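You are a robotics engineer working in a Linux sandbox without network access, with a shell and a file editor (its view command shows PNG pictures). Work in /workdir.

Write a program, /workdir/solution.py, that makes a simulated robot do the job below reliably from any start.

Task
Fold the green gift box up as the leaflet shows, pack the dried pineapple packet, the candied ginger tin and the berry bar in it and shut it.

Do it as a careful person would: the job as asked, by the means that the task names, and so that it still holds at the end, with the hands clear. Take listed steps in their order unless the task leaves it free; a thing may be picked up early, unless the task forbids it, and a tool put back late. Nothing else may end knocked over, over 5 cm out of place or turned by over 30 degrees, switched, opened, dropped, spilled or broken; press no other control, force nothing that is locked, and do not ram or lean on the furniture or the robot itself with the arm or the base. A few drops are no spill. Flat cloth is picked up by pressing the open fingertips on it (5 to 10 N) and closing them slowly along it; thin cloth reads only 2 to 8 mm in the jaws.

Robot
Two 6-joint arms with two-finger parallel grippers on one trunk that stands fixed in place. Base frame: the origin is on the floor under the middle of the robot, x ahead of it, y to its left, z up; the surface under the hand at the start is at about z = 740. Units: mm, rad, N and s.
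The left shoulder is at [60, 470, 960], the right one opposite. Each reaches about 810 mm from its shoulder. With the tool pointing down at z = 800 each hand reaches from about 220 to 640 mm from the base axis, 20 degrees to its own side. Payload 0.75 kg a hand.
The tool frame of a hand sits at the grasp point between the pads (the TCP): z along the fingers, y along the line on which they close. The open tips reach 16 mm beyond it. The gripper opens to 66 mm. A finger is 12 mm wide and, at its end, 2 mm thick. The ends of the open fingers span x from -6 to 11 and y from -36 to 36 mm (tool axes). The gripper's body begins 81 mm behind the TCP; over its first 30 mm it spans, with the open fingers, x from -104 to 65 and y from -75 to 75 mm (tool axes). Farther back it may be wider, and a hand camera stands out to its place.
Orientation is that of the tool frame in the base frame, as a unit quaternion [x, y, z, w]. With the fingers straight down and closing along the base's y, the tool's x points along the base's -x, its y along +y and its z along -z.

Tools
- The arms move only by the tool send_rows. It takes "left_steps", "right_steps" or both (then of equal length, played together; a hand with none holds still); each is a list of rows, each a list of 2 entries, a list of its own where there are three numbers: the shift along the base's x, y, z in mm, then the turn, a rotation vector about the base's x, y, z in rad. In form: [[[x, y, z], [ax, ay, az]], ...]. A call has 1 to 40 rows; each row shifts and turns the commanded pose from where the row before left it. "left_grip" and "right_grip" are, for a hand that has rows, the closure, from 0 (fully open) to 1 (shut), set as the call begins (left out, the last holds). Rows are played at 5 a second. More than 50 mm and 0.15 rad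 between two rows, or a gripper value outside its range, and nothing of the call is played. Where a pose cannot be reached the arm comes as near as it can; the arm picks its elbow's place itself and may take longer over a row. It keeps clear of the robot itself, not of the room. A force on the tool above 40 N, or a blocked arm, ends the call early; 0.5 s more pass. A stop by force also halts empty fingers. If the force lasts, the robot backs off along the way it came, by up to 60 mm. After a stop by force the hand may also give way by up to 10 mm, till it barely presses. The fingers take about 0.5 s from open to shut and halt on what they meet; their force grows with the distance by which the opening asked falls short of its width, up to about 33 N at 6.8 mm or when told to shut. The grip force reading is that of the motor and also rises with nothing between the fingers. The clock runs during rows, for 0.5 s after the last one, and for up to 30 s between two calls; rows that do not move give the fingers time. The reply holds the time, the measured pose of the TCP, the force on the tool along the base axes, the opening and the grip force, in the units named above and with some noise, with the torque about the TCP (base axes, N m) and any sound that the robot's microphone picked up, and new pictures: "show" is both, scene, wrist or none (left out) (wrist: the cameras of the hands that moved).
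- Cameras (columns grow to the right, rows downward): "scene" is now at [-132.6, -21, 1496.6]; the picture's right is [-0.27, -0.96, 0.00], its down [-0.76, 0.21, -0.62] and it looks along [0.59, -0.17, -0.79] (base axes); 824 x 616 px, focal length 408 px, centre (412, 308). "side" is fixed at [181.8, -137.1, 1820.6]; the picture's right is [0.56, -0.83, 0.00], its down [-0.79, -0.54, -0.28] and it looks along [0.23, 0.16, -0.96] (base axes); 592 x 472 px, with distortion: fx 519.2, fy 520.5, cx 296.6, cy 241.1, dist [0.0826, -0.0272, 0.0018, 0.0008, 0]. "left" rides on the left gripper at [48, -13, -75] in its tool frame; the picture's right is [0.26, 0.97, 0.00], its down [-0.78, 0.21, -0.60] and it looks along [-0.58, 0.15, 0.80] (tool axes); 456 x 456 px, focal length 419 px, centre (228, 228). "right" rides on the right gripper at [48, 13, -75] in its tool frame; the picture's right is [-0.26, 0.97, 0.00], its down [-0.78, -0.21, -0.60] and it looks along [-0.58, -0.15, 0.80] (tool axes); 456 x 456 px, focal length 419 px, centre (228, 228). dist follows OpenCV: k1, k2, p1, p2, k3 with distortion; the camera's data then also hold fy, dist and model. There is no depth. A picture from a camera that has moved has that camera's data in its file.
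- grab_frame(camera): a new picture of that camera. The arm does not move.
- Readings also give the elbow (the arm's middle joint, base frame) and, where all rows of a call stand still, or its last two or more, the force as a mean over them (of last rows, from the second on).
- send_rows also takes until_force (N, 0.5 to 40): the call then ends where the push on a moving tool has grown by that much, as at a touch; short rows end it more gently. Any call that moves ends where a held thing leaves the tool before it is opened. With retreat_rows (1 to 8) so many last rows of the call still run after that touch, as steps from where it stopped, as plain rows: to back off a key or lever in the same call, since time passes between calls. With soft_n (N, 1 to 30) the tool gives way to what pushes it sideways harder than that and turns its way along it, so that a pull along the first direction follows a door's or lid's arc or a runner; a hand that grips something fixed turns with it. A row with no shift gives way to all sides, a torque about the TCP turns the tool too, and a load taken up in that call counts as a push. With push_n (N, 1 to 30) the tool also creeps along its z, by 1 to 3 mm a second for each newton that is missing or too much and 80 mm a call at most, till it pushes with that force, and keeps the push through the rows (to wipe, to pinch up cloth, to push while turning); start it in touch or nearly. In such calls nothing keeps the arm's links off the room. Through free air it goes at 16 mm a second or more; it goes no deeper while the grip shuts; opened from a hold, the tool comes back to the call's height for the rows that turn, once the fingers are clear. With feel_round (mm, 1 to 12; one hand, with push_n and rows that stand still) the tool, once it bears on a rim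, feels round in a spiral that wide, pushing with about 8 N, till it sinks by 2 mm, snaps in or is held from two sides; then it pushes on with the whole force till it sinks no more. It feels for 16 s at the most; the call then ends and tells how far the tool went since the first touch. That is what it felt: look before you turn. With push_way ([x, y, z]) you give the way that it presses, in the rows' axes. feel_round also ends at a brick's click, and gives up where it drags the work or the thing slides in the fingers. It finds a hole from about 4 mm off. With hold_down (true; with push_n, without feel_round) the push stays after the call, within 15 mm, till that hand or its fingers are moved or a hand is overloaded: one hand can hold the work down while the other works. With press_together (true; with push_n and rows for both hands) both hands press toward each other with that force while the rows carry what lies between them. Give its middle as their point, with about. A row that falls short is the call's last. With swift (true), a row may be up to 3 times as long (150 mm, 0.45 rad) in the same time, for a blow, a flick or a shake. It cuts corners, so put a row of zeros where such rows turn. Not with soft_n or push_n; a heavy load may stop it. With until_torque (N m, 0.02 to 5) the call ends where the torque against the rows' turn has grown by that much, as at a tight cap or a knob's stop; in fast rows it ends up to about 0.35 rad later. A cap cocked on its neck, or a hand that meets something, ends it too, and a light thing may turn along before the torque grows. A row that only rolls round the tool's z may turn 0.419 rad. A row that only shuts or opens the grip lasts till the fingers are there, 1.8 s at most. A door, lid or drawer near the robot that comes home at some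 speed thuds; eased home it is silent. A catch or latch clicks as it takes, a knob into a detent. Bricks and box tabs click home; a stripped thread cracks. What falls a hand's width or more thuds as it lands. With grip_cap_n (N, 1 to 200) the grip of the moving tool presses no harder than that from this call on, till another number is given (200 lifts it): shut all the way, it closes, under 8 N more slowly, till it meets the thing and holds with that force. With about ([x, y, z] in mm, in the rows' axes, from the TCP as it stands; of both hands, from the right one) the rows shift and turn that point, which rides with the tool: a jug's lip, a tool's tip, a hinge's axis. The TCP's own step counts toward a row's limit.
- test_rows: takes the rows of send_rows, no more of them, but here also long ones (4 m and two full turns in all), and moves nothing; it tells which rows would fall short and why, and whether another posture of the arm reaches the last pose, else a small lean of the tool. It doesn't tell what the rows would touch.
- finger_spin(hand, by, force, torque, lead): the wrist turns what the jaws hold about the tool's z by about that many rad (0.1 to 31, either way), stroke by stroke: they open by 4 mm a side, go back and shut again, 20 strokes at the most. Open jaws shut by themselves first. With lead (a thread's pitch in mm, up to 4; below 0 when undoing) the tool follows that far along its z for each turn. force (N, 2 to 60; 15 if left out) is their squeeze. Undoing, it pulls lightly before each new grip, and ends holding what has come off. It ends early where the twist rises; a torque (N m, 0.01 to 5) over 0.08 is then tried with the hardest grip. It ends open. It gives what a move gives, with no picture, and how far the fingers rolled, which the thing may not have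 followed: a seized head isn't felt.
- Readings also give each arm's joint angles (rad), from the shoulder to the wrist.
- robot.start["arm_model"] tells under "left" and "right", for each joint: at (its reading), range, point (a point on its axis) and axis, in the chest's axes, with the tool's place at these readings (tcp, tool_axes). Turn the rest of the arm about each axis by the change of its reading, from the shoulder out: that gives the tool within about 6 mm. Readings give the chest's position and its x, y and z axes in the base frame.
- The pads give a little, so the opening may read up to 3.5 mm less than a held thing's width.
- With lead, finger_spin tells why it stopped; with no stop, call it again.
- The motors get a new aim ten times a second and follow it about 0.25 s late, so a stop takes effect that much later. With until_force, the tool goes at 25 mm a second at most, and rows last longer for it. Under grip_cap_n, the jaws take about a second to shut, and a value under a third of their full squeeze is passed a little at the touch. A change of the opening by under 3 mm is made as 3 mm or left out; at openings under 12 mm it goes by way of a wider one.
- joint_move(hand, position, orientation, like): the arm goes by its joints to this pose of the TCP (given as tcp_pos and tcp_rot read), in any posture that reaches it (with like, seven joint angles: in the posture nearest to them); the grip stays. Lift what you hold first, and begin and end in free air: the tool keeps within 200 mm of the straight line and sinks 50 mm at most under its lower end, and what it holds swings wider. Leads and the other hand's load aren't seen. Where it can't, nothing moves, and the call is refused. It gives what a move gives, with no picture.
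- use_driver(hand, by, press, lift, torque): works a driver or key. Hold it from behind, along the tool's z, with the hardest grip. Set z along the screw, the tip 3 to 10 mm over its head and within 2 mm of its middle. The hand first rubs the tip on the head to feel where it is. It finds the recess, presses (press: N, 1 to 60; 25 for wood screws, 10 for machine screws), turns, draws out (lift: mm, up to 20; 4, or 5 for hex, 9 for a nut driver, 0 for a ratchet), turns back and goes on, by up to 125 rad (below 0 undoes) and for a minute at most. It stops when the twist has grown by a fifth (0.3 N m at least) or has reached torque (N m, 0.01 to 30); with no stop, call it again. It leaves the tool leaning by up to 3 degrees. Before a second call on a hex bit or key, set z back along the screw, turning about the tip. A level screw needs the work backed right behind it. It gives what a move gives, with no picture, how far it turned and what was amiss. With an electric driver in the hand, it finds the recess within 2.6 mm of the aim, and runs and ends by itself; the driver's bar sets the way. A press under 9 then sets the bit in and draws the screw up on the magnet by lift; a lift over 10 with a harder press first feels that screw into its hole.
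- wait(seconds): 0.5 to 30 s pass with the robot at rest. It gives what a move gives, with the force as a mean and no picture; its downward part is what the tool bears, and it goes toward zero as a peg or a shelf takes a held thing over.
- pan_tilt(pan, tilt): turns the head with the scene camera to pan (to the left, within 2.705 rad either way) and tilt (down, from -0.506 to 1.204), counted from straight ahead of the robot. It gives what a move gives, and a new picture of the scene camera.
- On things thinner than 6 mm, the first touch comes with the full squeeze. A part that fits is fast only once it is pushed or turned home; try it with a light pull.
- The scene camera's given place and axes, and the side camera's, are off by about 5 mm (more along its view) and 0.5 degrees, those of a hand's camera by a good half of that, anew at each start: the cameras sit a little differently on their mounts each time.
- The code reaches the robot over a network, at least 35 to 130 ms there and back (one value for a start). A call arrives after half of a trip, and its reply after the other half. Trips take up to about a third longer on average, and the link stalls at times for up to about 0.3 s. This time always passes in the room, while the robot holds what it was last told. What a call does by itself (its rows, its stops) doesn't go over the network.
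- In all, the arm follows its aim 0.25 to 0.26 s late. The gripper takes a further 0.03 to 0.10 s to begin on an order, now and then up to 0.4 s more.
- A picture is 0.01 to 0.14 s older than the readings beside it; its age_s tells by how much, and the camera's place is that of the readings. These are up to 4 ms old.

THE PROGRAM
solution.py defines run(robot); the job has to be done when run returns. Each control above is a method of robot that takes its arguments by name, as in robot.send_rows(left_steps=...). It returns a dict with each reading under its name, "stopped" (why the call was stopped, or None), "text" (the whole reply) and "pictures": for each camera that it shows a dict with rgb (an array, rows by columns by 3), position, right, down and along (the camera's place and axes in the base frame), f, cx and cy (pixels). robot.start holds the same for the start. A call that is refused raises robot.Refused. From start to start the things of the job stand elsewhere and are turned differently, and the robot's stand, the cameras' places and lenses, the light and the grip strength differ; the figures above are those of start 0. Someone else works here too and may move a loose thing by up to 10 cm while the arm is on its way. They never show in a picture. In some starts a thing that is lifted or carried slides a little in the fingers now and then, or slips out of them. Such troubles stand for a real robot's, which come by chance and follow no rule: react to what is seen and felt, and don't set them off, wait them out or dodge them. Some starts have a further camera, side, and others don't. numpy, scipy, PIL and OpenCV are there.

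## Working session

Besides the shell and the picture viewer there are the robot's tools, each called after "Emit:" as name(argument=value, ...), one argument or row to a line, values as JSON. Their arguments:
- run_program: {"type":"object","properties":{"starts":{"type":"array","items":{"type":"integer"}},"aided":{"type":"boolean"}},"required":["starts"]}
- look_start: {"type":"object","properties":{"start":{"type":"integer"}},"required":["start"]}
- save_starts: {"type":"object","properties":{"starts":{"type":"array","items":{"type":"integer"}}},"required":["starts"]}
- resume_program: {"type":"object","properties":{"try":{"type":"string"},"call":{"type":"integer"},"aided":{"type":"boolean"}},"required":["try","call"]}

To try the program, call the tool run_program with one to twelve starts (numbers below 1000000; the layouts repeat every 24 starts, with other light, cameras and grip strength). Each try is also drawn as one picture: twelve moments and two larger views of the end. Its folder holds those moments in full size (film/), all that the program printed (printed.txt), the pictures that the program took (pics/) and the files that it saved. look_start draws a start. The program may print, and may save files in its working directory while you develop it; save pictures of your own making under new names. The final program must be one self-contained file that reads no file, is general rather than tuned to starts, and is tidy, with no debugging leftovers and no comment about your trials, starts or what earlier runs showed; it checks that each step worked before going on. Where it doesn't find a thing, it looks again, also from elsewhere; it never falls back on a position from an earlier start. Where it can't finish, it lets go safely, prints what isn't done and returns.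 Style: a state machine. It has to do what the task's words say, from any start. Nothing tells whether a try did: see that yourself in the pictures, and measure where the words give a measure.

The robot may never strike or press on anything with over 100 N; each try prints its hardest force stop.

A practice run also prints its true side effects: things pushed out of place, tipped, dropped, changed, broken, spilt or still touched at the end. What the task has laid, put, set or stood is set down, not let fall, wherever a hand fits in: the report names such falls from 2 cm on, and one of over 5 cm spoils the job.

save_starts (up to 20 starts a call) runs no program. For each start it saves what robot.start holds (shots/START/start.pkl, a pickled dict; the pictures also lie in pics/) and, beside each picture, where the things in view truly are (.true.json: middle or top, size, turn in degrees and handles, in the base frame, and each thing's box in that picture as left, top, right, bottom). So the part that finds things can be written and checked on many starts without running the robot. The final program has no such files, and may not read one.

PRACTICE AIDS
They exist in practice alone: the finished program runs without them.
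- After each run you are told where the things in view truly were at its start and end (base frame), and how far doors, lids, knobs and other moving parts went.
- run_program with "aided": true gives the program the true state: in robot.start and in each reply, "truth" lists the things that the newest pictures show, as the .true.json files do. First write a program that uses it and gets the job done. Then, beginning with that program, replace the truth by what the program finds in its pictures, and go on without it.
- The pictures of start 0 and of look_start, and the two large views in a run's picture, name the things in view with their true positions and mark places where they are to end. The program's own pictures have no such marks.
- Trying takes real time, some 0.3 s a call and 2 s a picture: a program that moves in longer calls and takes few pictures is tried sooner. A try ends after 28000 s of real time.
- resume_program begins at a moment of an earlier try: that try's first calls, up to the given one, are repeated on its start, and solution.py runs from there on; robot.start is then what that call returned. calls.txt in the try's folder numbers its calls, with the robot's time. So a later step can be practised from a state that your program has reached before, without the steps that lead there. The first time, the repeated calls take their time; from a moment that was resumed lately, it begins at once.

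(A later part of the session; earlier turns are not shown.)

```bash
cd /workdir && cat src/35_box.py src/40_plan.py src/43_touch.py
```

```text
# ---------------------------------------------------------------- the box as hinged panels

def mirrored(half):
    return np.vstack([half, (np.array(half) * (-1, 1))[::-1]])


def make_panels():
    """For each panel: its parent, a point on its crease, the way from the crease to its free edge, its outline."""
    front = [(0.1, -90.2), (5.9, -92), (9.3, -95.4), (11.2, -101), (83.5, -101), (83.5, -50.6)]
    tuck = [(73.3, 200.7), (73.2, 224.3), (71.4, 231.8), (66.9, 238.4), (60.6, 242.9), (52.9, 245)]
    ear = np.array([(83, 52), (125.1, 52), (130.2, 57.4), (130.2, 83.5), (105.4, 98), (83, 99.6)])
    wing = [(76.5, 101.6), (90.6, 107.1), (100.6, 115.8), (111.2, 130.4), (119.2, 145.2), (119.2, 181.2), (76.5, 196.2)]
    panels = {"floor": (None, (0, 50.6), (0, 1), mirrored([(85.2, -50.6), (85.2, 50.6)])),
              "front": ("floor", (0, -50.6), (0, -1), mirrored(front)),
              "back": ("floor", (0, 50.6), (0, 1), mirrored([(83.5, 50.6), (83.5, 101.4)])),
              "lid": ("back", (0, 101.4), (0, 1), mirrored([(77, 101.4), (77, 200.7)])),
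              "tuck": ("lid", (0, 200.7), (0, 1), mirrored(tuck))}
    for side, s in (("left", -1), ("right", 1)):
        for name, parent, x, outline in (
                ("front ear", "front", 83, ear * (1, -1)), ("back ear", "back", 83, ear), ("wing", "lid", 76.5, wing),
                ("outer", "floor", 85.2, [(85.2, -52), (135.8, -52), (135.8, 52), (85.2, 52)]),
                ("top", side + " outer", 135.8, [(135.8, -49), (140.9, -48.7), (140.9, 48.7), (135.8, 49)]),
                ("inner", side + " top", 140.9, [(140.9, -48.7), (189, -45.8), (189, 45.8), (140.9, 48.7)])):
            panels[f"{side} {name}"] = (parent, (s * x, 0), (s, 0), np.array(outline) * (s, 1))
    return panels


PANELS = make_panels()


def spread_over(outline, step=7.0):
    """Points all over a flat outline."""
    grid = np.mgrid[-200:200:step, -110:250:step].reshape(2, -1).T
    inside = [point for point in grid if cv2.pointPolygonTest(np.float32(outline), tuple(point), False) > 0]
    return np.vstack(inside + [along_polygon(outline, step / 2)[0]])


PANEL_POINTS = {name: spread_over(panel[3]) for name, panel in PANELS.items()}


class Box:
    """The box's place (x, y, yaw) on the table and the angles of its creases in degrees."""

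    def __init__(self, place, angles=None, pivot=None):
        self.place = np.array(place, float)
        self.angles = {name: 0.0 for name in PANELS} | (angles or {})
        self.pivot = pivot  # the panel that lies on the table if the floor does not
        self.frames = {}

    def bent(self, changes, pivot=None):
        return Box(self.place, self.angles | changes, pivot)

    def moved(self, place):
        return Box(place, self.angles)

    def bending(self, *keys, step=7):
        """The shapes on the way from this one through keys of crease angles."""
        shapes = [self]
        for key in keys:
            last = shapes[-1]
            count = 1 + int(max(abs(angle - last.angles[name]) for name, angle in key.items()) / step)
            shapes += [last.bent({name: last.angles[name] + (angle - last.angles[name]) * t for name, angle in key.items()},
                                 self.pivot) for t in np.arange(1, count + 1) / count]
        return shapes

    def sliding(self, place):
        """The box at places on the way to another one."""
        change = np.r_[place[:2] - self.place[:2], wrap(place[2] - self.place[2])]
        count = 2 + int(max(np.linalg.norm(change[:2]) / 8, abs(change[2]) / 0.06))
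        return [self.moved(self.place + change * t) for t in np.linspace(0, 1, count)]

    def frame(self, panel="floor"):
        """Turn and shift that take a panel's points from the flat blank to where they are now."""
        if panel not in self.frames:
            if panel == "floor":
                R, p = rz(self.place[2]), np.r_[self.place[:2], TABLE + CARD / 2]
                hinged, angle = self.pivot or "floor", -self.angles[self.pivot or "floor"]
            else:
                (R, p), hinged, angle = self.frame(PANELS[panel][0]), panel, self.angles[panel]
            _, crease, outward, _ = PANELS[hinged]
            fold, pivot = rot(vec(outward[1], -outward[0], 0) * angle * DEG), vec(*crease, 0)
            self.frames[panel] = R @ fold, p + R @ (pivot - fold @ pivot)
        return self.frames[panel]

    def point(self, x, y, z=0.0, panel="floor"):
        """Base-frame place of a point of a panel; z counts from the middle of the card toward its inner face."""
        R, p = self.frame(panel)
        return p + R @ vec(x, y, z)

    def way(self, x, y, z=0.0, panel="floor"):
        return self.frame(panel)[0] @ vec(x, y, z)

    def local(self, point):
        R, p = self.frame()
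        return (point - p) @ R

    def outline(self, panel):
        R, p = self.frame(panel)
        return p + PANELS[panel][3] @ R[:, :2].T

    def surface(self, panels=PANELS):
        frames = {name: self.frame(name) for name in panels}
        return np.vstack([p + PANEL_POINTS[name] @ R[:, :2].T for name, (R, p) in frames.items()])

    def raised(self):
        """Points on the card that stands off the table."""
        points = self.surface()
        return points[points[:, 2] > TABLE + 6]

    def pinch(self, panel, x, y, axis, depth, flip):
        """Pose (tip, axes) of jaws on a panel: the fingers point along the axis, and end this deep beyond (x, y)."""
        R = tool_frame(self.way(*axis, 0, panel), flip * self.way(0, 0, 1, panel))
        return self.point(x, y, 0, panel) + R[:, 2] * depth, R

    def tool(self, azimuth, elevation, roll=0):
        """Tool axes for a hand that leans toward an azimuth of the box; all in degrees.

        At roll 0 the jaws close level and the side of the hand with the long bracket is uppermost."""
        return rz(self.place[2] + azimuth * DEG) @ ry((270 - elevation) * DEG) @ rz(np.pi + roll * DEG)


# ---------------------------------------------------------------- ways through free air

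JOINT_STEP = vec(0.05, 0.05, 0.06, 0.12, 0.1, 0.13)


class Planner(Mover):
    """Takes a hand from place to place without touching the box, the things or the other arm."""

    def __init__(self, robot):
        super().__init__(robot)
        self.box = None
        self.bench = None
        self.goods = {}   # places of the goods that lie on the table
        self.packed = {}  # places, in the box's frame, of those that lie in the box
        self.unsure = set()  # the goods that have to be looked for again
        self.spots_tried = []  # where goods were to be put aside
        self.reseated = collections.Counter()  # how often each has been moved in the box
        self.in_hand = None  # name, grasp and former place of the one that is being carried

    def things(self, without=None):
        """Points on everything on the table but the box."""
        points = [np.zeros((0, 3)) if self.bench is None else self.bench.points]
        return np.vstack(points + [good_surface(name, place) for name, place in self.goods.items() if name != without])

    def obstacles(self, name, without=None):
        card = [] if self.box is None else [self.box.surface()]
        card += [good_surface(good, self.in_box(place), TABLE + CARD) for good, place in self.packed.items() if good != without]
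        return np.vstack([self.arms[OTHER[name]].surface(), self.things(without)] + card)

    def in_box(self, place):
        """A place in the box's frame as a place on the table."""
        return np.r_[to_table(place[:2], self.box.place), place[2] + self.box.place[2]]

    def room(self, name, q, gap, points):
        """How far the hand, and what it carries, stay from the points, the table and the robot."""
        arm = self.arms[name]
        room = min(*arm.clearance(q, gap, points), arm.headroom(q), arm.tip(q)[2] - TABLE)
        if arm.carried is not None:
            p, R = arm.pose(q)
            carried, near = p + arm.carried @ R.T, points[abs(points - p).max(1) < 100]
            room = min(room, carried[:, 2].min() - TABLE, cdist(carried, near).min(initial=60))
        return room

    def parked(self, name):
        """Joint angles at which a hand is out of the way and its camera looks at the work place."""
        arm = self.arms[name]
        eye, (at, axes) = vec(290, 350 * arm.side - 15, 1070), arm.camera_in_tool()
        R = tool_frame(vec(430, -15 - 70 * arm.side, TABLE + 20) - eye, UP) @ axes.T
        return arm.solve(eye - R @ at, R)

    def park(self, *names):
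        """Take hands out of the way. One that is hemmed in goes last, and first straight to where it has most room."""
        hemmed_in = []
        for name in names:
            try:
                self.travel(name, self.parked(name))
            except HemmedIn:
                hemmed_in.append(name)
        for name in hemmed_in:
            arm, points = self.arms[name], self.obstacles(name)
            self.go(name, arm.pose(max(self.detours(name, arm.goal), key=lambda q: min(self.room(name, q, arm.gap, points), 25))))
            self.travel(name, self.parked(name))

    def detours(self, name, q):
        """Joint angles near q, with the hand raised or drawn back."""
        arm = self.arms[name]
        p, R = arm.pose(q)
        home = unit((SHOULDER[name] - p) * (1, 1, 0))
        shifts = [way * length for way in (UP, -R[:, 2], unit(UP + home), unit(UP - (1, 0, 0)))
                  for length in (35, 80, 140, 210)]
        return [q] + [near for near in (arm.solve(p + shift, R) for shift in shifts) if near is not None]

    def travel(self, name, target, gap=None, margin=20, **options):
        """Swing to the joint angles by the shortest of some ways that keep clear of everything, widely if there is one."""
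        arm, points = self.arms[name], self.obstacles(name)
        if abs(target - arm.goal).max() < 1e-6 and (gap is None or abs(gap - arm.gap) < 2):
            return
        widest = max(arm.gap, gap or 0)
        ends = [(arm.tip(q), self.room(name, q, widest, points)) for q in (arm.goal, target)]
        known = {}

        def free(a, b, least, widening):
            """Near its ends a way may be as narrow as they are."""
            key = a.tobytes(), b.tobytes(), least
            if key not in known:
                count = 1 + int(2.5 * max(abs(b - a) / JOINT_STEP))
                steps = (a + (b - a) * t for t in np.random.default_rng(0).permutation(np.linspace(0, 1, count + 1)))
                known[key] = all(self.room(name, q, widest, points) > min(
                    [least] + [room - 2 + widening * np.linalg.norm(arm.tip(q) - tip) for tip, room in ends]) for q in steps)
            return known[key]

        middles = [], [self.parked(name)], [arm.solve(vec(330, 180 * arm.side, 1000), DOWN)]
        ways = [[arm.goal, a] + middle + [b, target] for a in self.detours(name, arm.goal)
                for b in self.detours(name, target) for middle in middles]
        ways.sort(key=lambda way: np.linalg.norm(np.diff(way, axis=0) / JOINT_STEP, axis=1).sum())
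        for width, way in itertools.product(((margin, 0.1), (margin - 6, 0.02)), ways):
            if all(free(way[k], way[k + 1], *width) for k in [0, -2] + list(range(1, len(way) - 2))):
                goals = [a + (b - a) * t for a, b in zip(way, way[1:])
                         for t in np.linspace(0, 1, 1 + int(np.ceil(max(abs(b - a) / JOINT_STEP))))[1:]] + [target]
                arm.trim = np.zeros(6)
                return self.play({name: goals}, None if gap is None else {name: gap},
                                 loads={name: [ZERO] * len(goals)}, **options)
        raise HemmedIn(f"the {name} hand finds no free way to {np.round(arm.tip(target))}")

    def joints(self, name, poses):
        """Joint goals for a chain of poses (tip, axes), or None where the arm cannot follow it."""
        goals = []
        for tip, R, *_ in poses:
            q = self.arms[name].solve(*at_tip(tip, R))
            if q is None or goals and abs(q - goals[-1]).max() > 0.9:
                return None
            goals.append(q)
        return goals

    def reach(self, name, tip, R, gap=None, **options):
        q = self.arms[name].solve(*at_tip(tip, R))
        if q is None:
            raise Failed(f"the {name} hand does not reach {np.round(tip)}")
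        self.travel(name, q, gap, **options)

    def now(self, name):
        """Where the finger ends are meant to be, and the tool's axes."""
        arm = self.arms[name]
        return arm.tip(arm.goal), arm.pose(arm.goal)[1]

    def slide(self, name, *tips, **options):
        """Move the finger ends along straight lines without turning the hand."""
        R = self.now(name)[1]
        self.go(name, *[at_tip(tip, R) for tip in tips], **options)

    def stroke(self, name, steps, gap=None, **options):
        """Move through steps (tip, axes, force with which the finger ends push)."""
        goals = self.joints(name, [self.now(name)] + steps)
        if goals is None:
            raise Failed(f"the {name} arm cannot follow a stroke to {np.round(steps[-1][0])}")
        self.play({name: goals[1:]}, None if gap is None else {name: gap},
                  loads={name: [load for _, _, load in steps]}, **options)


# ---------------------------------------------------------------- touching the card

SLIDING_FRICTION = 0.3


def unloaded(poses):
    return [(tip, R, ZERO) for tip, R in poses]


def backed(pose, length):
    """The pose drawn back along the fingers."""
    return pose[0] - pose[1][:, 2] * length, pose[1]


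class Toucher(Observer):
    """Holds down, drags and pinches."""

    def swept(self, name, poses, gap):
        """Points on a hand on its way through the poses."""
        goals = self.joints(name, poses)
        if goals is None:
            raise Failed(f"the {name} arm cannot follow a stroke to {np.round(poses[-1][0])}")
        return np.vstack([self.arms[name].surface(q, gap) for q in goals[::1 + len(goals) // 6] + goals[-1:]])

    def pressing_poses(self, name, paths, points, hands=np.zeros((0, 3))):
        """Poses in which the shut fingertips follow one of the paths, as steep and as far from everything as can be."""
        arm, best = self.arms[name], (-99, None)
        for rank, path in enumerate(paths):
            home = np.arctan2(*(SHOULDER[name] - path[0])[1::-1]) / DEG
            for elevation, aside, roll in itertools.product((82, 70, 60, 51, 43), range(-75, 76, 15), (0, 90, -90)):
                cost = 0.25 * (90 - elevation) + 0.03 * abs(aside) + 3 * rank
                if 50 - cost < best[0]:
                    continue
                R = Box((0, 0, 0)).tool(home + aside, elevation, roll)
                poses = [(point + UP * tip_drop(R, 0), R) for point in path]
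                goals = self.joints(name, [(poses[0][0] + 22 * UP, R)] + poses + [(poses[-1][0] + 22 * UP, R)])
                if goals is None:
                    continue
                room = 25
                for q in goals[1:-1][::1 + len(path) // 4] + goals[-2:-1]:
                    room = min(room, *arm.clearance(q, 0, points), min(arm.clearance(q, 0, hands)) - 14,
                               arm.headroom(q), (q[2] - 0.5) * 120, (q[4] - 0.15) * 120, (2.9 - abs(q[5])) * 60)
                if room > 4 and 2 * room - cost > best[0]:
                    best = 2 * room - cost, poses
        return best[1]

    def press_on(self, name, pose, force):
        tip, R = pose
        self.reach(name, tip + 22 * UP, R, 0)
        self.confirm_box()
        self.stroke(name, [(tip + UP * height, R, -UP * force * share)
                           for height, share in ((12, 0), (5, 0), (2, 0), (0, 0), (0, 0.3), (0, 0.6), (0, 1))])

    def hold_down(self, name, spots, force, shapes, hands):
        """Press the card on the table at one of the spots, clear of the shapes it takes and of the other hand's way."""
        points = np.vstack([shape.raised() for shape in shapes[::1 + len(shapes) // 10] + shapes[-1:]] + [self.things()])
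        poses = self.pressing_poses(name, [[self.box.point(x, y, CARD / 2)] for x, y in spots], points, hands)
        if poses is None:
            raise Failed(f"the {name} hand finds no room to hold the card down")
        self.press_on(name, poses[0], force)

    def lift_off(self, name, height=22):
        """End a push and raise the fingertips."""
        tip, R = self.now(name)
        sideways = self.arms[name].load * (1, 1, 0)
        self.stroke(name, [(tip, R, sideways), (tip + UP * height / 2, R, sideways), (tip + UP * height, R, ZERO)])

    def drag(self, poses, force):
        """Press with one or both hands and take what is under the fingertips along their poses."""
        goals, loads = {}, {}
        for name, own in poses.items():
            self.press_on(name, own[0], force)
            ways = np.gradient([tip for tip, _ in own], axis=0)
            ways /= np.linalg.norm(ways, axis=1, keepdims=True) + 0.2
            goals[name], loads[name] = self.joints(name, own), list(force * (SLIDING_FRICTION * ways - UP))
        self.play(goals, loads=loads, rest=2)
        for name in poses:
            trace("drag", name, self.arms[name].tip() - self.now(name)[0], self.arms[name].force)
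        for name, own in poses.items():
            tip, R = np.r_[self.arms[name].tip()[:2], own[-1][0][2]], own[-1][1]
            self.stroke(name, [(tip, R, -UP * force), (tip, R, ZERO), (tip + 10 * UP, R, ZERO), (tip + 22 * UP, R, ZERO)])

    def take(self, name, pose, approach, thickness=CARD, gap=24):
        """Come along the fingers to the pose and shut the jaws on the card there."""
        self.reach(name, *backed(pose, approach), gap)
        self.confirm_box()
        self.slide(name, pose[0], step=8)
        self.settle(name)
        self.grip(name, 0)
        trace("  take", name, self.arms[name].gap)
        if not max(0.35, thickness - 3.5) < self.arms[name].gap < thickness + 3:
            raise Failed(f"the {name} jaws missed the card")

    def leave(self, name, back=34, gap=22):
        """Open the jaws and draw them back."""
        self.stroke(name, unloaded([self.now(name)]))
        self.grip(name, gap, grip_cap_n=200)
        self.slide(name, backed(self.now(name), back)[0])

    def best_pinch(self, name, panel, pinches, shapes, hands=np.zeros((0, 3))):
        """The pinch with which a hand follows a panel through the shapes with the most room."""
        arm, things, best = self.arms[name], self.things(), (0, None)
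        for pinch in pinches:
            poses = [shape.pinch(panel, *pinch) for shape in shapes]
            goals = self.joints(name, [backed(poses[0], 30)] + poses + [backed(poses[-1], 34)])
            if goals is None:
                continue
            room = 40
            for q, shape in list(zip(goals, shapes[:1] + shapes + shapes[-1:]))[::2]:
                room = min(room, min(arm.clearance(q, 10, hands)) - 12, min(arm.clearance(q, 10, things)),
                           arm.clearance(q, 10, shape.surface())[0], arm.headroom(q) + 10,
                           (q[2] - 0.5) * 100, (q[4] - 0.2) * 150)
            if room > best[0]:
                best = room, pinch
        trace("  pinch", name, panel, best)
        if best[1] is None:
            raise Failed(f"the {name} hand finds no way to take the {panel}")
        return best[1]

    def follow(self, name, panel, pinch, shapes, load=ZERO):
        """Take a pinched panel through the shapes."""
        self.stroke(name, [(*shape.pinch(panel, *pinch), load) for shape in shapes])
        self.box = shapes[-1]

    def track(self, name, steps, most=9):
        """Move through the steps one by one, making up for the give of the arm; the other hand keeps its push."""
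        lead = miss = ZERO
        hold = *self.now(OTHER[name]), self.arms[OTHER[name]].load
        for tip, R, load in steps:
            lead = np.clip(lead + 0.7 * miss, -most, most)
            try:
                self.stroke(name, [(tip + lead, R, load)], rest=2)
            except Stopped:
                self.stroke(OTHER[name], [hold])
            miss = tip - self.arms[name].tip()
        if np.linalg.norm(miss) > most:
            raise Failed(f"the {name} hand is held up")

    def dwell(self, seconds=5):
        """Give a crease time to set."""
        self.note(self.robot.wait(seconds=seconds))
```

```bash
cd /workdir && cat src/44_goods.py src/50_job.py
```

```text
# ---------------------------------------------------------------- picking and placing the goods

# How high the finger ends are over the bottom of what they hold
GRIP_HEIGHT = {PACKET: 16.0, TIN: 15.0, BAR: 11.0, TIPPED[PACKET]: 22.0, TIPPED[TIN]: 18.0, TIPPED[BAR]: 18.0}
GENTLE_GRIP = 5


# A hand's jaws on one of the goods: their ends and axes in its own frame, and their opening
Grasp = collections.namedtuple("Grasp", "hand tip axes gap")


def square_grasps(name):
    """The grasps with which one of the goods can be packed, the widest and most upright first."""
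    turns = range(0, 360, 15) if name == TIN else (90, 270)
    return [Grasp(LEFT, UP * GRIP_HEIGHT[name], rz(turn * DEG) @ ry(lean * DEG) @ DOWN, SIZE[name][0] + play)
            for play, leans in ((18, (0, 12, -12, 24, -24, 35, -35)), (9, (0, 15, -15))) for lean in leans for turn in turns]


def far_grasps(name):
    """Grasps that reach farther: by either hand, off the middle, or with one jaw higher than the other."""
    turns, tilts, shifts = (range(0, 360, 20), [0], [0]) if name == TIN else ((90, 270), (0, 12, -12, 22, -22), (0, 16, -16))
    grasps, gap = [], SIZE[name][0] + 18
    for tilt, shift, lean, turn, hand in sorted(itertools.product(tilts, shifts, (0, 15, -15, 30, -30, 42, -42), turns, HANDS),
                                                key=lambda option: np.abs(option[:3]) @ (4, 1, 1)):
        axes = rz(turn * DEG) @ ry(lean * DEG) @ rx(tilt * DEG) @ DOWN
        grasps.append(Grasp(hand, vec(0, shift, max(GRIP_HEIGHT[name] - 2, tip_drop(axes, gap) + 1)), axes, gap))
    return grasps


def on_good(grasp, place, base=TABLE):
    """A grasp's pose in the base frame when the thing lies at the place."""
    return np.r_[place[:2], base] + rz(place[2]) @ grasp.tip, rz(place[2]) @ grasp.axes


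def way_in(pose, height):
    """Poses that come down on a grasp from a height: slanted as the fingers are, but no more than the reach allows."""
    tip, R = pose
    return [(tip + unit(UP - R[:, 2]) * h, R) for h in np.linspace(height, 0, 2 + int(height / 14))]


class Packer(Toucher):
    """Moves the goods about."""

    def grasp_room(self, grasp, place, points, height=40):
        """How far the hand stays from the points on its way down to a grasp; negative where it cannot get there."""
        arm, goals = self.arms[grasp.hand], self.joints(grasp.hand, way_in(on_good(grasp, place), height))
        if goals is None or goals[0][2] < 0.56:
            return -1
        body, fingers = np.min([arm.clearance(q, grasp.gap, points) for q in (goals[0], goals[-1])], axis=0)
        return min(body - 6, fingers, arm.headroom(goals[-1]) - 6)

    def free_grasps(self, name, place, margin=4, grasps=None):
        """Those of the grasps, or else of the square ones, that have room round one of the goods at the place."""
        points = {hand: own[own[:, 2] > TABLE + 4] for hand in HANDS for own in [self.obstacles(hand, without=name)]}
        return [grasp for grasp in grasps or square_grasps(name) if self.grasp_room(grasp, place, points[grasp.hand]) > margin]

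    def pick(self, name, grasp):
        """Take one of the goods off the table and lift it a little."""
        hand, place = grasp.hand, self.goods[name]
        down = way_in(on_good(grasp, place), 40)
        self.unsure.add(name)
        self.reach(hand, *down[0], grasp.gap)
        self.settle(hand, 1.5)
        score, seen = find_again(self.hand_view(hand), name, place, 20)
        trace("  before pick", name, hand, score, seen - place, grasp.tip, np.round(grasp.axes[2], 2))
        if score < 0.4 or np.linalg.norm(seen[:2] - place[:2]) > 6:
            raise Failed(f"the {name} is not where it was")
        self.stroke(hand, unloaded(down))
        self.settle(hand, 1.5)
        self.grip(hand, 0, rest=8, grip_cap_n=GENTLE_GRIP)
        p, R = self.arms[hand].pose()
        self.arms[hand].carried, self.in_hand = (good_surface(name, place) - p) @ R, (name, grasp, self.goods.pop(name))
        self.check_held()
        self.stroke(hand, unloaded(down[::-1]))
        self.check_held()

    def check_held(self):
        name, grasp, _ = self.in_hand
        if not -6 < self.arms[grasp.hand].gap - SIZE[name][0] < 7:
            raise Failed(f"the {name} is not in the jaws")

    def carried_at(self, grasp):
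        """The place of what is being carried, the level of its bottom, and its axes."""
        axes = self.arms[grasp.hand].pose()[1] @ grasp.axes.T
        x, y, level = self.arms[grasp.hand].tip() - axes @ grasp.tip
        return vec(x, y, np.arctan2(axes[1, 0], axes[0, 0])), level, axes

    def grasp_seen(self, name, grasp):
        """The grasp as the hand's camera shows it: what is carried may have slid in the jaws."""
        place, level, axes = self.carried_at(grasp)
        score, seen = find_again(self.hand_view(grasp.hand), name, place, 22, level)
        slid = np.r_[seen[:2] - place[:2], 0] @ axes
        trace("  in hand", name, score, slid @ grasp.axes, self.arms[grasp.hand].gap)
        along = unit(np.cross(grasp.axes[:, 1], UP))
        return grasp._replace(tip=grasp.tip - (slid @ along) * along) if score > GOOD_SCORE and abs(slid @ along) > 3 else grasp

    def let_go(self, place, gap):
        """Open the jaws on what they carry, which is then about at the place."""
        name, grasp, _ = self.in_hand
        self.goods[name] = place
        self.arms[grasp.hand].carried = self.in_hand = None
        self.grip(grasp.hand, gap, grip_cap_n=200)

    def set_down(self, name, grasp, place):
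        self.check_held()
        self.reach(grasp.hand, *way_in(on_good(grasp, place), 40)[0])
        self.check_held()
        down = way_in(on_good(self.grasp_seen(name, grasp), place), 40)
        self.settle(grasp.hand, 1.5)
        self.stroke(grasp.hand, unloaded(down) + [(*down[-1], -1.5 * UP)])
        self.let_go(place, grasp.gap - 3)
        self.stroke(grasp.hand, unloaded(down[::-1]))

    def put_back(self):
        """Return what is being carried to where it lay, or else lower it on the spot. If it is gone, note where."""
        name, grasp, place = self.in_hand
        with contextlib.suppress(Failed):
            self.set_down(name, grasp, place)
        if self.in_hand:
            tip, gap = self.arms[grasp.hand].tip(), self.arms[grasp.hand].gap
            with contextlib.suppress(Failed):
                if gap < SIZE[name][0] - 6:
                    self.slide(grasp.hand, tip + 50 * UP)
                else:
                    self.slide(grasp.hand, np.r_[tip[:2], TABLE + grasp.tip[2]], until_force=6)
            self.let_go(self.carried_at(grasp)[0], gap + 8)

    def table_room(self, name, places):
        """How far one of the goods would lie, at each of the places, from the other things and the table's edge."""
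        rims = np.array([to_table(along_polygon(SHAPE[name], 12)[0], place) for place in places])
        room = np.minimum(self.bench.room(rims), rims[..., 0] - self.bench.near_edge + 4)
        for other, place in self.goods.items():
            if other != name:
                room = np.minimum(room, outside(SHAPE[other], to_local(rims, place)))
        return rims, room.min(1)

    def find_parking(self, name, grasps, keep_clear, graze):
        """A grasp and a place for one of the goods, away from the points on the table that have to stay clear.

        With graze, and if there is no other place, it may lie so that the card brushes it."""
        points = {hand: self.obstacles(hand, without=name) for hand in HANDS}
        places = np.array(list(itertools.product(range(236, 620, 8), range(0, 380, 8), np.arange(0, 360, 30) * DEG)))
        places = places[(self.bench.room(places) > 18) & (keep_clear.query(places[:, :2])[0] > 16)]
        if not len(places):
            return None
        rims, room = self.table_room(name, places)
        distance = keep_clear.query(rims)[0]
        clear = distance.min(1) - 4 - 30 * (distance < 5).mean(1)
        cost = 0.25 * np.maximum(np.linalg.norm(places[:, :2] - SHOULDER[LEFT][:2], axis=1), 540)
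        cost -= np.minimum(np.minimum(room + 4, clear), 26)
        for tried in self.spots_tried:
            cost += 12 * (np.linalg.norm(places[:, :2] - tried, axis=1) < 35)
        for spare, least in [(10, 10), (4, 4)] + [(4, -14)] * graze:
            for place in places[[k for k in np.argsort(cost) if room[k] + 4 > spare and clear[k] > least][:1000]]:
                for grasp in grasps[:6] + grasps[-2:]:
                    if self.grasp_room(grasp, place, points[grasp.hand], 75) > 0.7 * spare and self.free_grasps(name, place):
                        self.spots_tried.append(place[:2])
                        return grasp, place
        return None

    def fetch(self, name):
        """Bring one of the goods to where it can be taken squarely: in any grasp that reaches it, or else by dragging."""
        self.map_bench(self.view_from_above(LEFT, self.goods[name], turn) for turn in (-0.8, 0, 0.8))
        self.park(*HANDS)
        card = cKDTree(self.box.surface()[:, :2])
        grasps = self.free_grasps(name, self.goods[name], 2, far_grasps(name))
        found = grasps and self.find_parking(name, grasps, card, False)
        if found:
            trace("fetch", name, self.goods[name], found[1])
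            self.pick(name, found[0])
            self.set_down(name, *found)
        else:
            self.drag_good(name, card)
        self.park(*HANDS)

    def drag_good(self, name, card):
        """Drag one of the goods with a fingertip to where the jaws can take it, if possible clear of the card's points."""
        place = self.goods[name]
        for overlap, length, heading in itertools.product((0, 1), (35, 60, 90, 125, 160), range(60, 301, 20)):
            places = place + np.outer(np.linspace(0, length, 2 + length // 8), np.r_[rz(heading * DEG)[:2, 0], 0])
            rims, room = self.table_room(name, places)
            room = room if overlap else np.minimum(room, card.query(rims)[0].min(1) - 3)
            if room.min() < min(room[0] - 2, 10) or len(self.free_grasps(name, places[-1], 10)) < 2:
                continue
            behind = rz(heading * DEG)[:2, 0] * 0.35 * SIZE[name][2]  # so that it does not tip over
            path = [np.r_[place[:2] - behind, TABLE + SIZE[name][2]] for place in places]
            for hand in HANDS:
                poses = self.pressing_poses(hand, [path], self.obstacles(hand, without=name))
                if poses is not None:
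                    self.unsure.add(name)
                    self.drag({hand: poses}, 4.5)
                    self.goods[name] = places[-1]
                    return
        raise Failed(f"the {name} is out of reach")


# ---------------------------------------------------------------- the state machine

class Job(Closer):
    """Each state looks at the work, then either does one step and stays, or passes on to the state it returns."""

    VISITS = 20  # to one state, before the job is given up

    def __init__(self, robot):
        super().__init__(robot)
        self.failures = 0  # of steps, one after the other

    def astray(self, stage, distance, turn):
        """Whether the box is off its place for a stage. After failed steps less is allowed, and in the end more."""
        miss, share = self.stage(stage) - self.box.place, (1, 0.4, 0.16, 3)[self.failures % 4]
        return np.linalg.norm(miss[:2]) > distance * share or abs(wrap(miss[2])) > turn * share * DEG

    def survey(self):
        """find the box, the goods and what else stands on the table"""
        for name in HANDS:
            self.synchronise(name)
        self.park(*HANDS)
        scene = self.see_blank()
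        matches = {name: find_good(scene, name, (450, 50), 330) for name in GOODS}
        self.goods = {name: place for name, (score, place) in matches.items() if score > GOOD_SCORE}
        self.bench = Bench(scene, self.box.place, self.goods)
        self.map_bench(itertools.chain(self.calibrate_arm(LEFT), self.calibrate_arm(RIGHT)))
        self.map_bench([self.view_from_above(LEFT, spot) for spot in ((340, 330), (480, 330), (400, 170))])
        for name in GOODS:
            self.see_good(name)
        self.bench.goods = dict(self.goods)
        self.bench.update()
        return self.align

    def align_step(self):
        """Clear the way or drag the blank on. Tells whether there was anything to do."""
        legs = self.route() if self.astray("flat", 12, 3) else []
        if self.make_room([place for leg in legs for place in leg] or [self.box.place]):
            return True
        if legs:
            self.drag_blank(legs[0])
        return bool(legs)

    def align(self):
        """bring the flat box to the work place"""
        self.find_unsure()
        self.park(*HANDS)
        self.see_blank()
        if self.align_step():
            return self.align
        for name in HANDS:
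            self.calibrate_arm(name)
        return self.front_and_back

    def front_and_back(self):
        """fold the front and back walls up"""
        angles = self.look()
        if angles["front"] > 72 and angles["back"] > 62:
            return self.ears
        if angles["back"] < 40 and self.astray("flat", 25, 8):
            self.align_step()
        elif angles["back"] > 62:
            self.raise_front()
        elif angles[WING] < 17:
            self.scoop_wing()
        elif angles[WING] < 48:
            self.raise_wing()
        elif angles["front"] < 15:
            self.crease_front()
        else:
            self.raise_back()
        return self.front_and_back

    def next_ear(self):
        """The first ear that is not folded in yet."""
        ears = [(name, wall) for name in (RIGHT, LEFT) for wall in ("back", "front")]
        return next((ear for ear in ears if self.box.angles["%s %s ear" % ear] < 74), None)

    def ears(self):
        """fold the four ears in"""
        self.look()
        if self.astray("walls", 22, 7):
            self.shift_by_front()
        elif self.next_ear():
            self.fold_ear(*self.next_ear())
        else:
            return self.sides
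        return self.ears

    def stands(self, name):
        """Whether a side wall stays rolled over by itself."""
        angles = self.box.angles
        return angles[name + " outer"] > 78 and angles[name + " top"] + angles[name + " inner"] > 150

    def sides(self):
        """fold the side walls over the ears"""
        angles = self.look()
        self.locked &= {name for name in HANDS if self.stands(name)}
        name = next((name for name in (RIGHT, LEFT) if name not in self.locked), None)
        if name is None:
            return self.fill
        clicks = self.clicks
        if self.stands(name):
            self.press_side(name)
            self.locked.add(name)
        elif self.astray("walls", 22, 7):
            self.shift_by_front()
        elif angles[name + " outer"] < 14:
            self.crease_side(name)
        else:
            self.fold_side(name)
        if self.clicks > clicks:
            self.locked.add(name)
        return self.sides

    def fill(self):
        """pack the goods"""
        self.look()
        self.see_packed()
        self.find_unsure()
        self.park(LEFT)
        if len(self.packed) == len(GOODS) and not self.misplaced():
            return self.lid
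        if self.astray("fill", 20, 8):
            self.shift_by_wall("fill")
        elif self.misplaced():
            self.reseat(self.misplaced())
        else:
            self.pack(in_order(self.goods)[0])
        return self.fill

    def lid(self):
        """fold the lid's flaps and shut the box"""
        angles = self.look()
        if angles["lid"] > 87:
            return self.finish
        if angles["lid"] > 55:
            self.press_lid()
        elif self.astray("lid", *((14, 6) if angles["tuck"] < 50 else (25, 9))):
            self.shift_by_wall("lid")
        elif angles["lid"] < -30:
            self.raise_lid()
        elif angles["right wing"] < 79:
            self.fold_wing(RIGHT)
        elif angles["left wing"] < 79:
            self.fold_wing(LEFT)
        elif angles["tuck"] < 50:
            self.fold_tuck()
        else:
            self.shut_lid()
        return self.lid

    def finish(self):
        """see that the box stays shut"""
        self.dwell()
        angles = self.look()
        if angles["lid"] < 86:
            return self.lid
        if min(angles["left wing"], angles["right wing"], angles["tuck"]) < 70:
            print("Not done: a flap of the lid seems to be outside")
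        else:
            print("Done: the box is folded, packed and shut")
        return None

    def free_hands(self):
        """Set down what is being carried, let go of the card and draw both hands back."""
        if self.in_hand:
            self.put_back()
        for name in HANDS:
            with contextlib.suppress(Failed):
                if self.arms[name].tip()[2] < TABLE + 200:
                    gap = self.arms[name].gap
                    self.leave(name, 45, (gap > 0.35) * (OPEN if len(self.locked) < 2 else max(gap, 22)))

    def run(self):
        state, visits, told = self.survey, collections.Counter(), set()
        while state is not None and visits[state] < self.VISITS:
            visits[state] += 1
            try:
                state, self.failures = state(), 0
            except Exception as trouble:
                if str(trouble) not in told:
                    print(f"Trouble while trying to {state.__doc__}: {trouble}")
                told.add(str(trouble))
                self.failures += 1
                    self.free_hands()
        if state is not None:
                self.park(*HANDS)
            print("Not done: could not", state.__doc__)
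```

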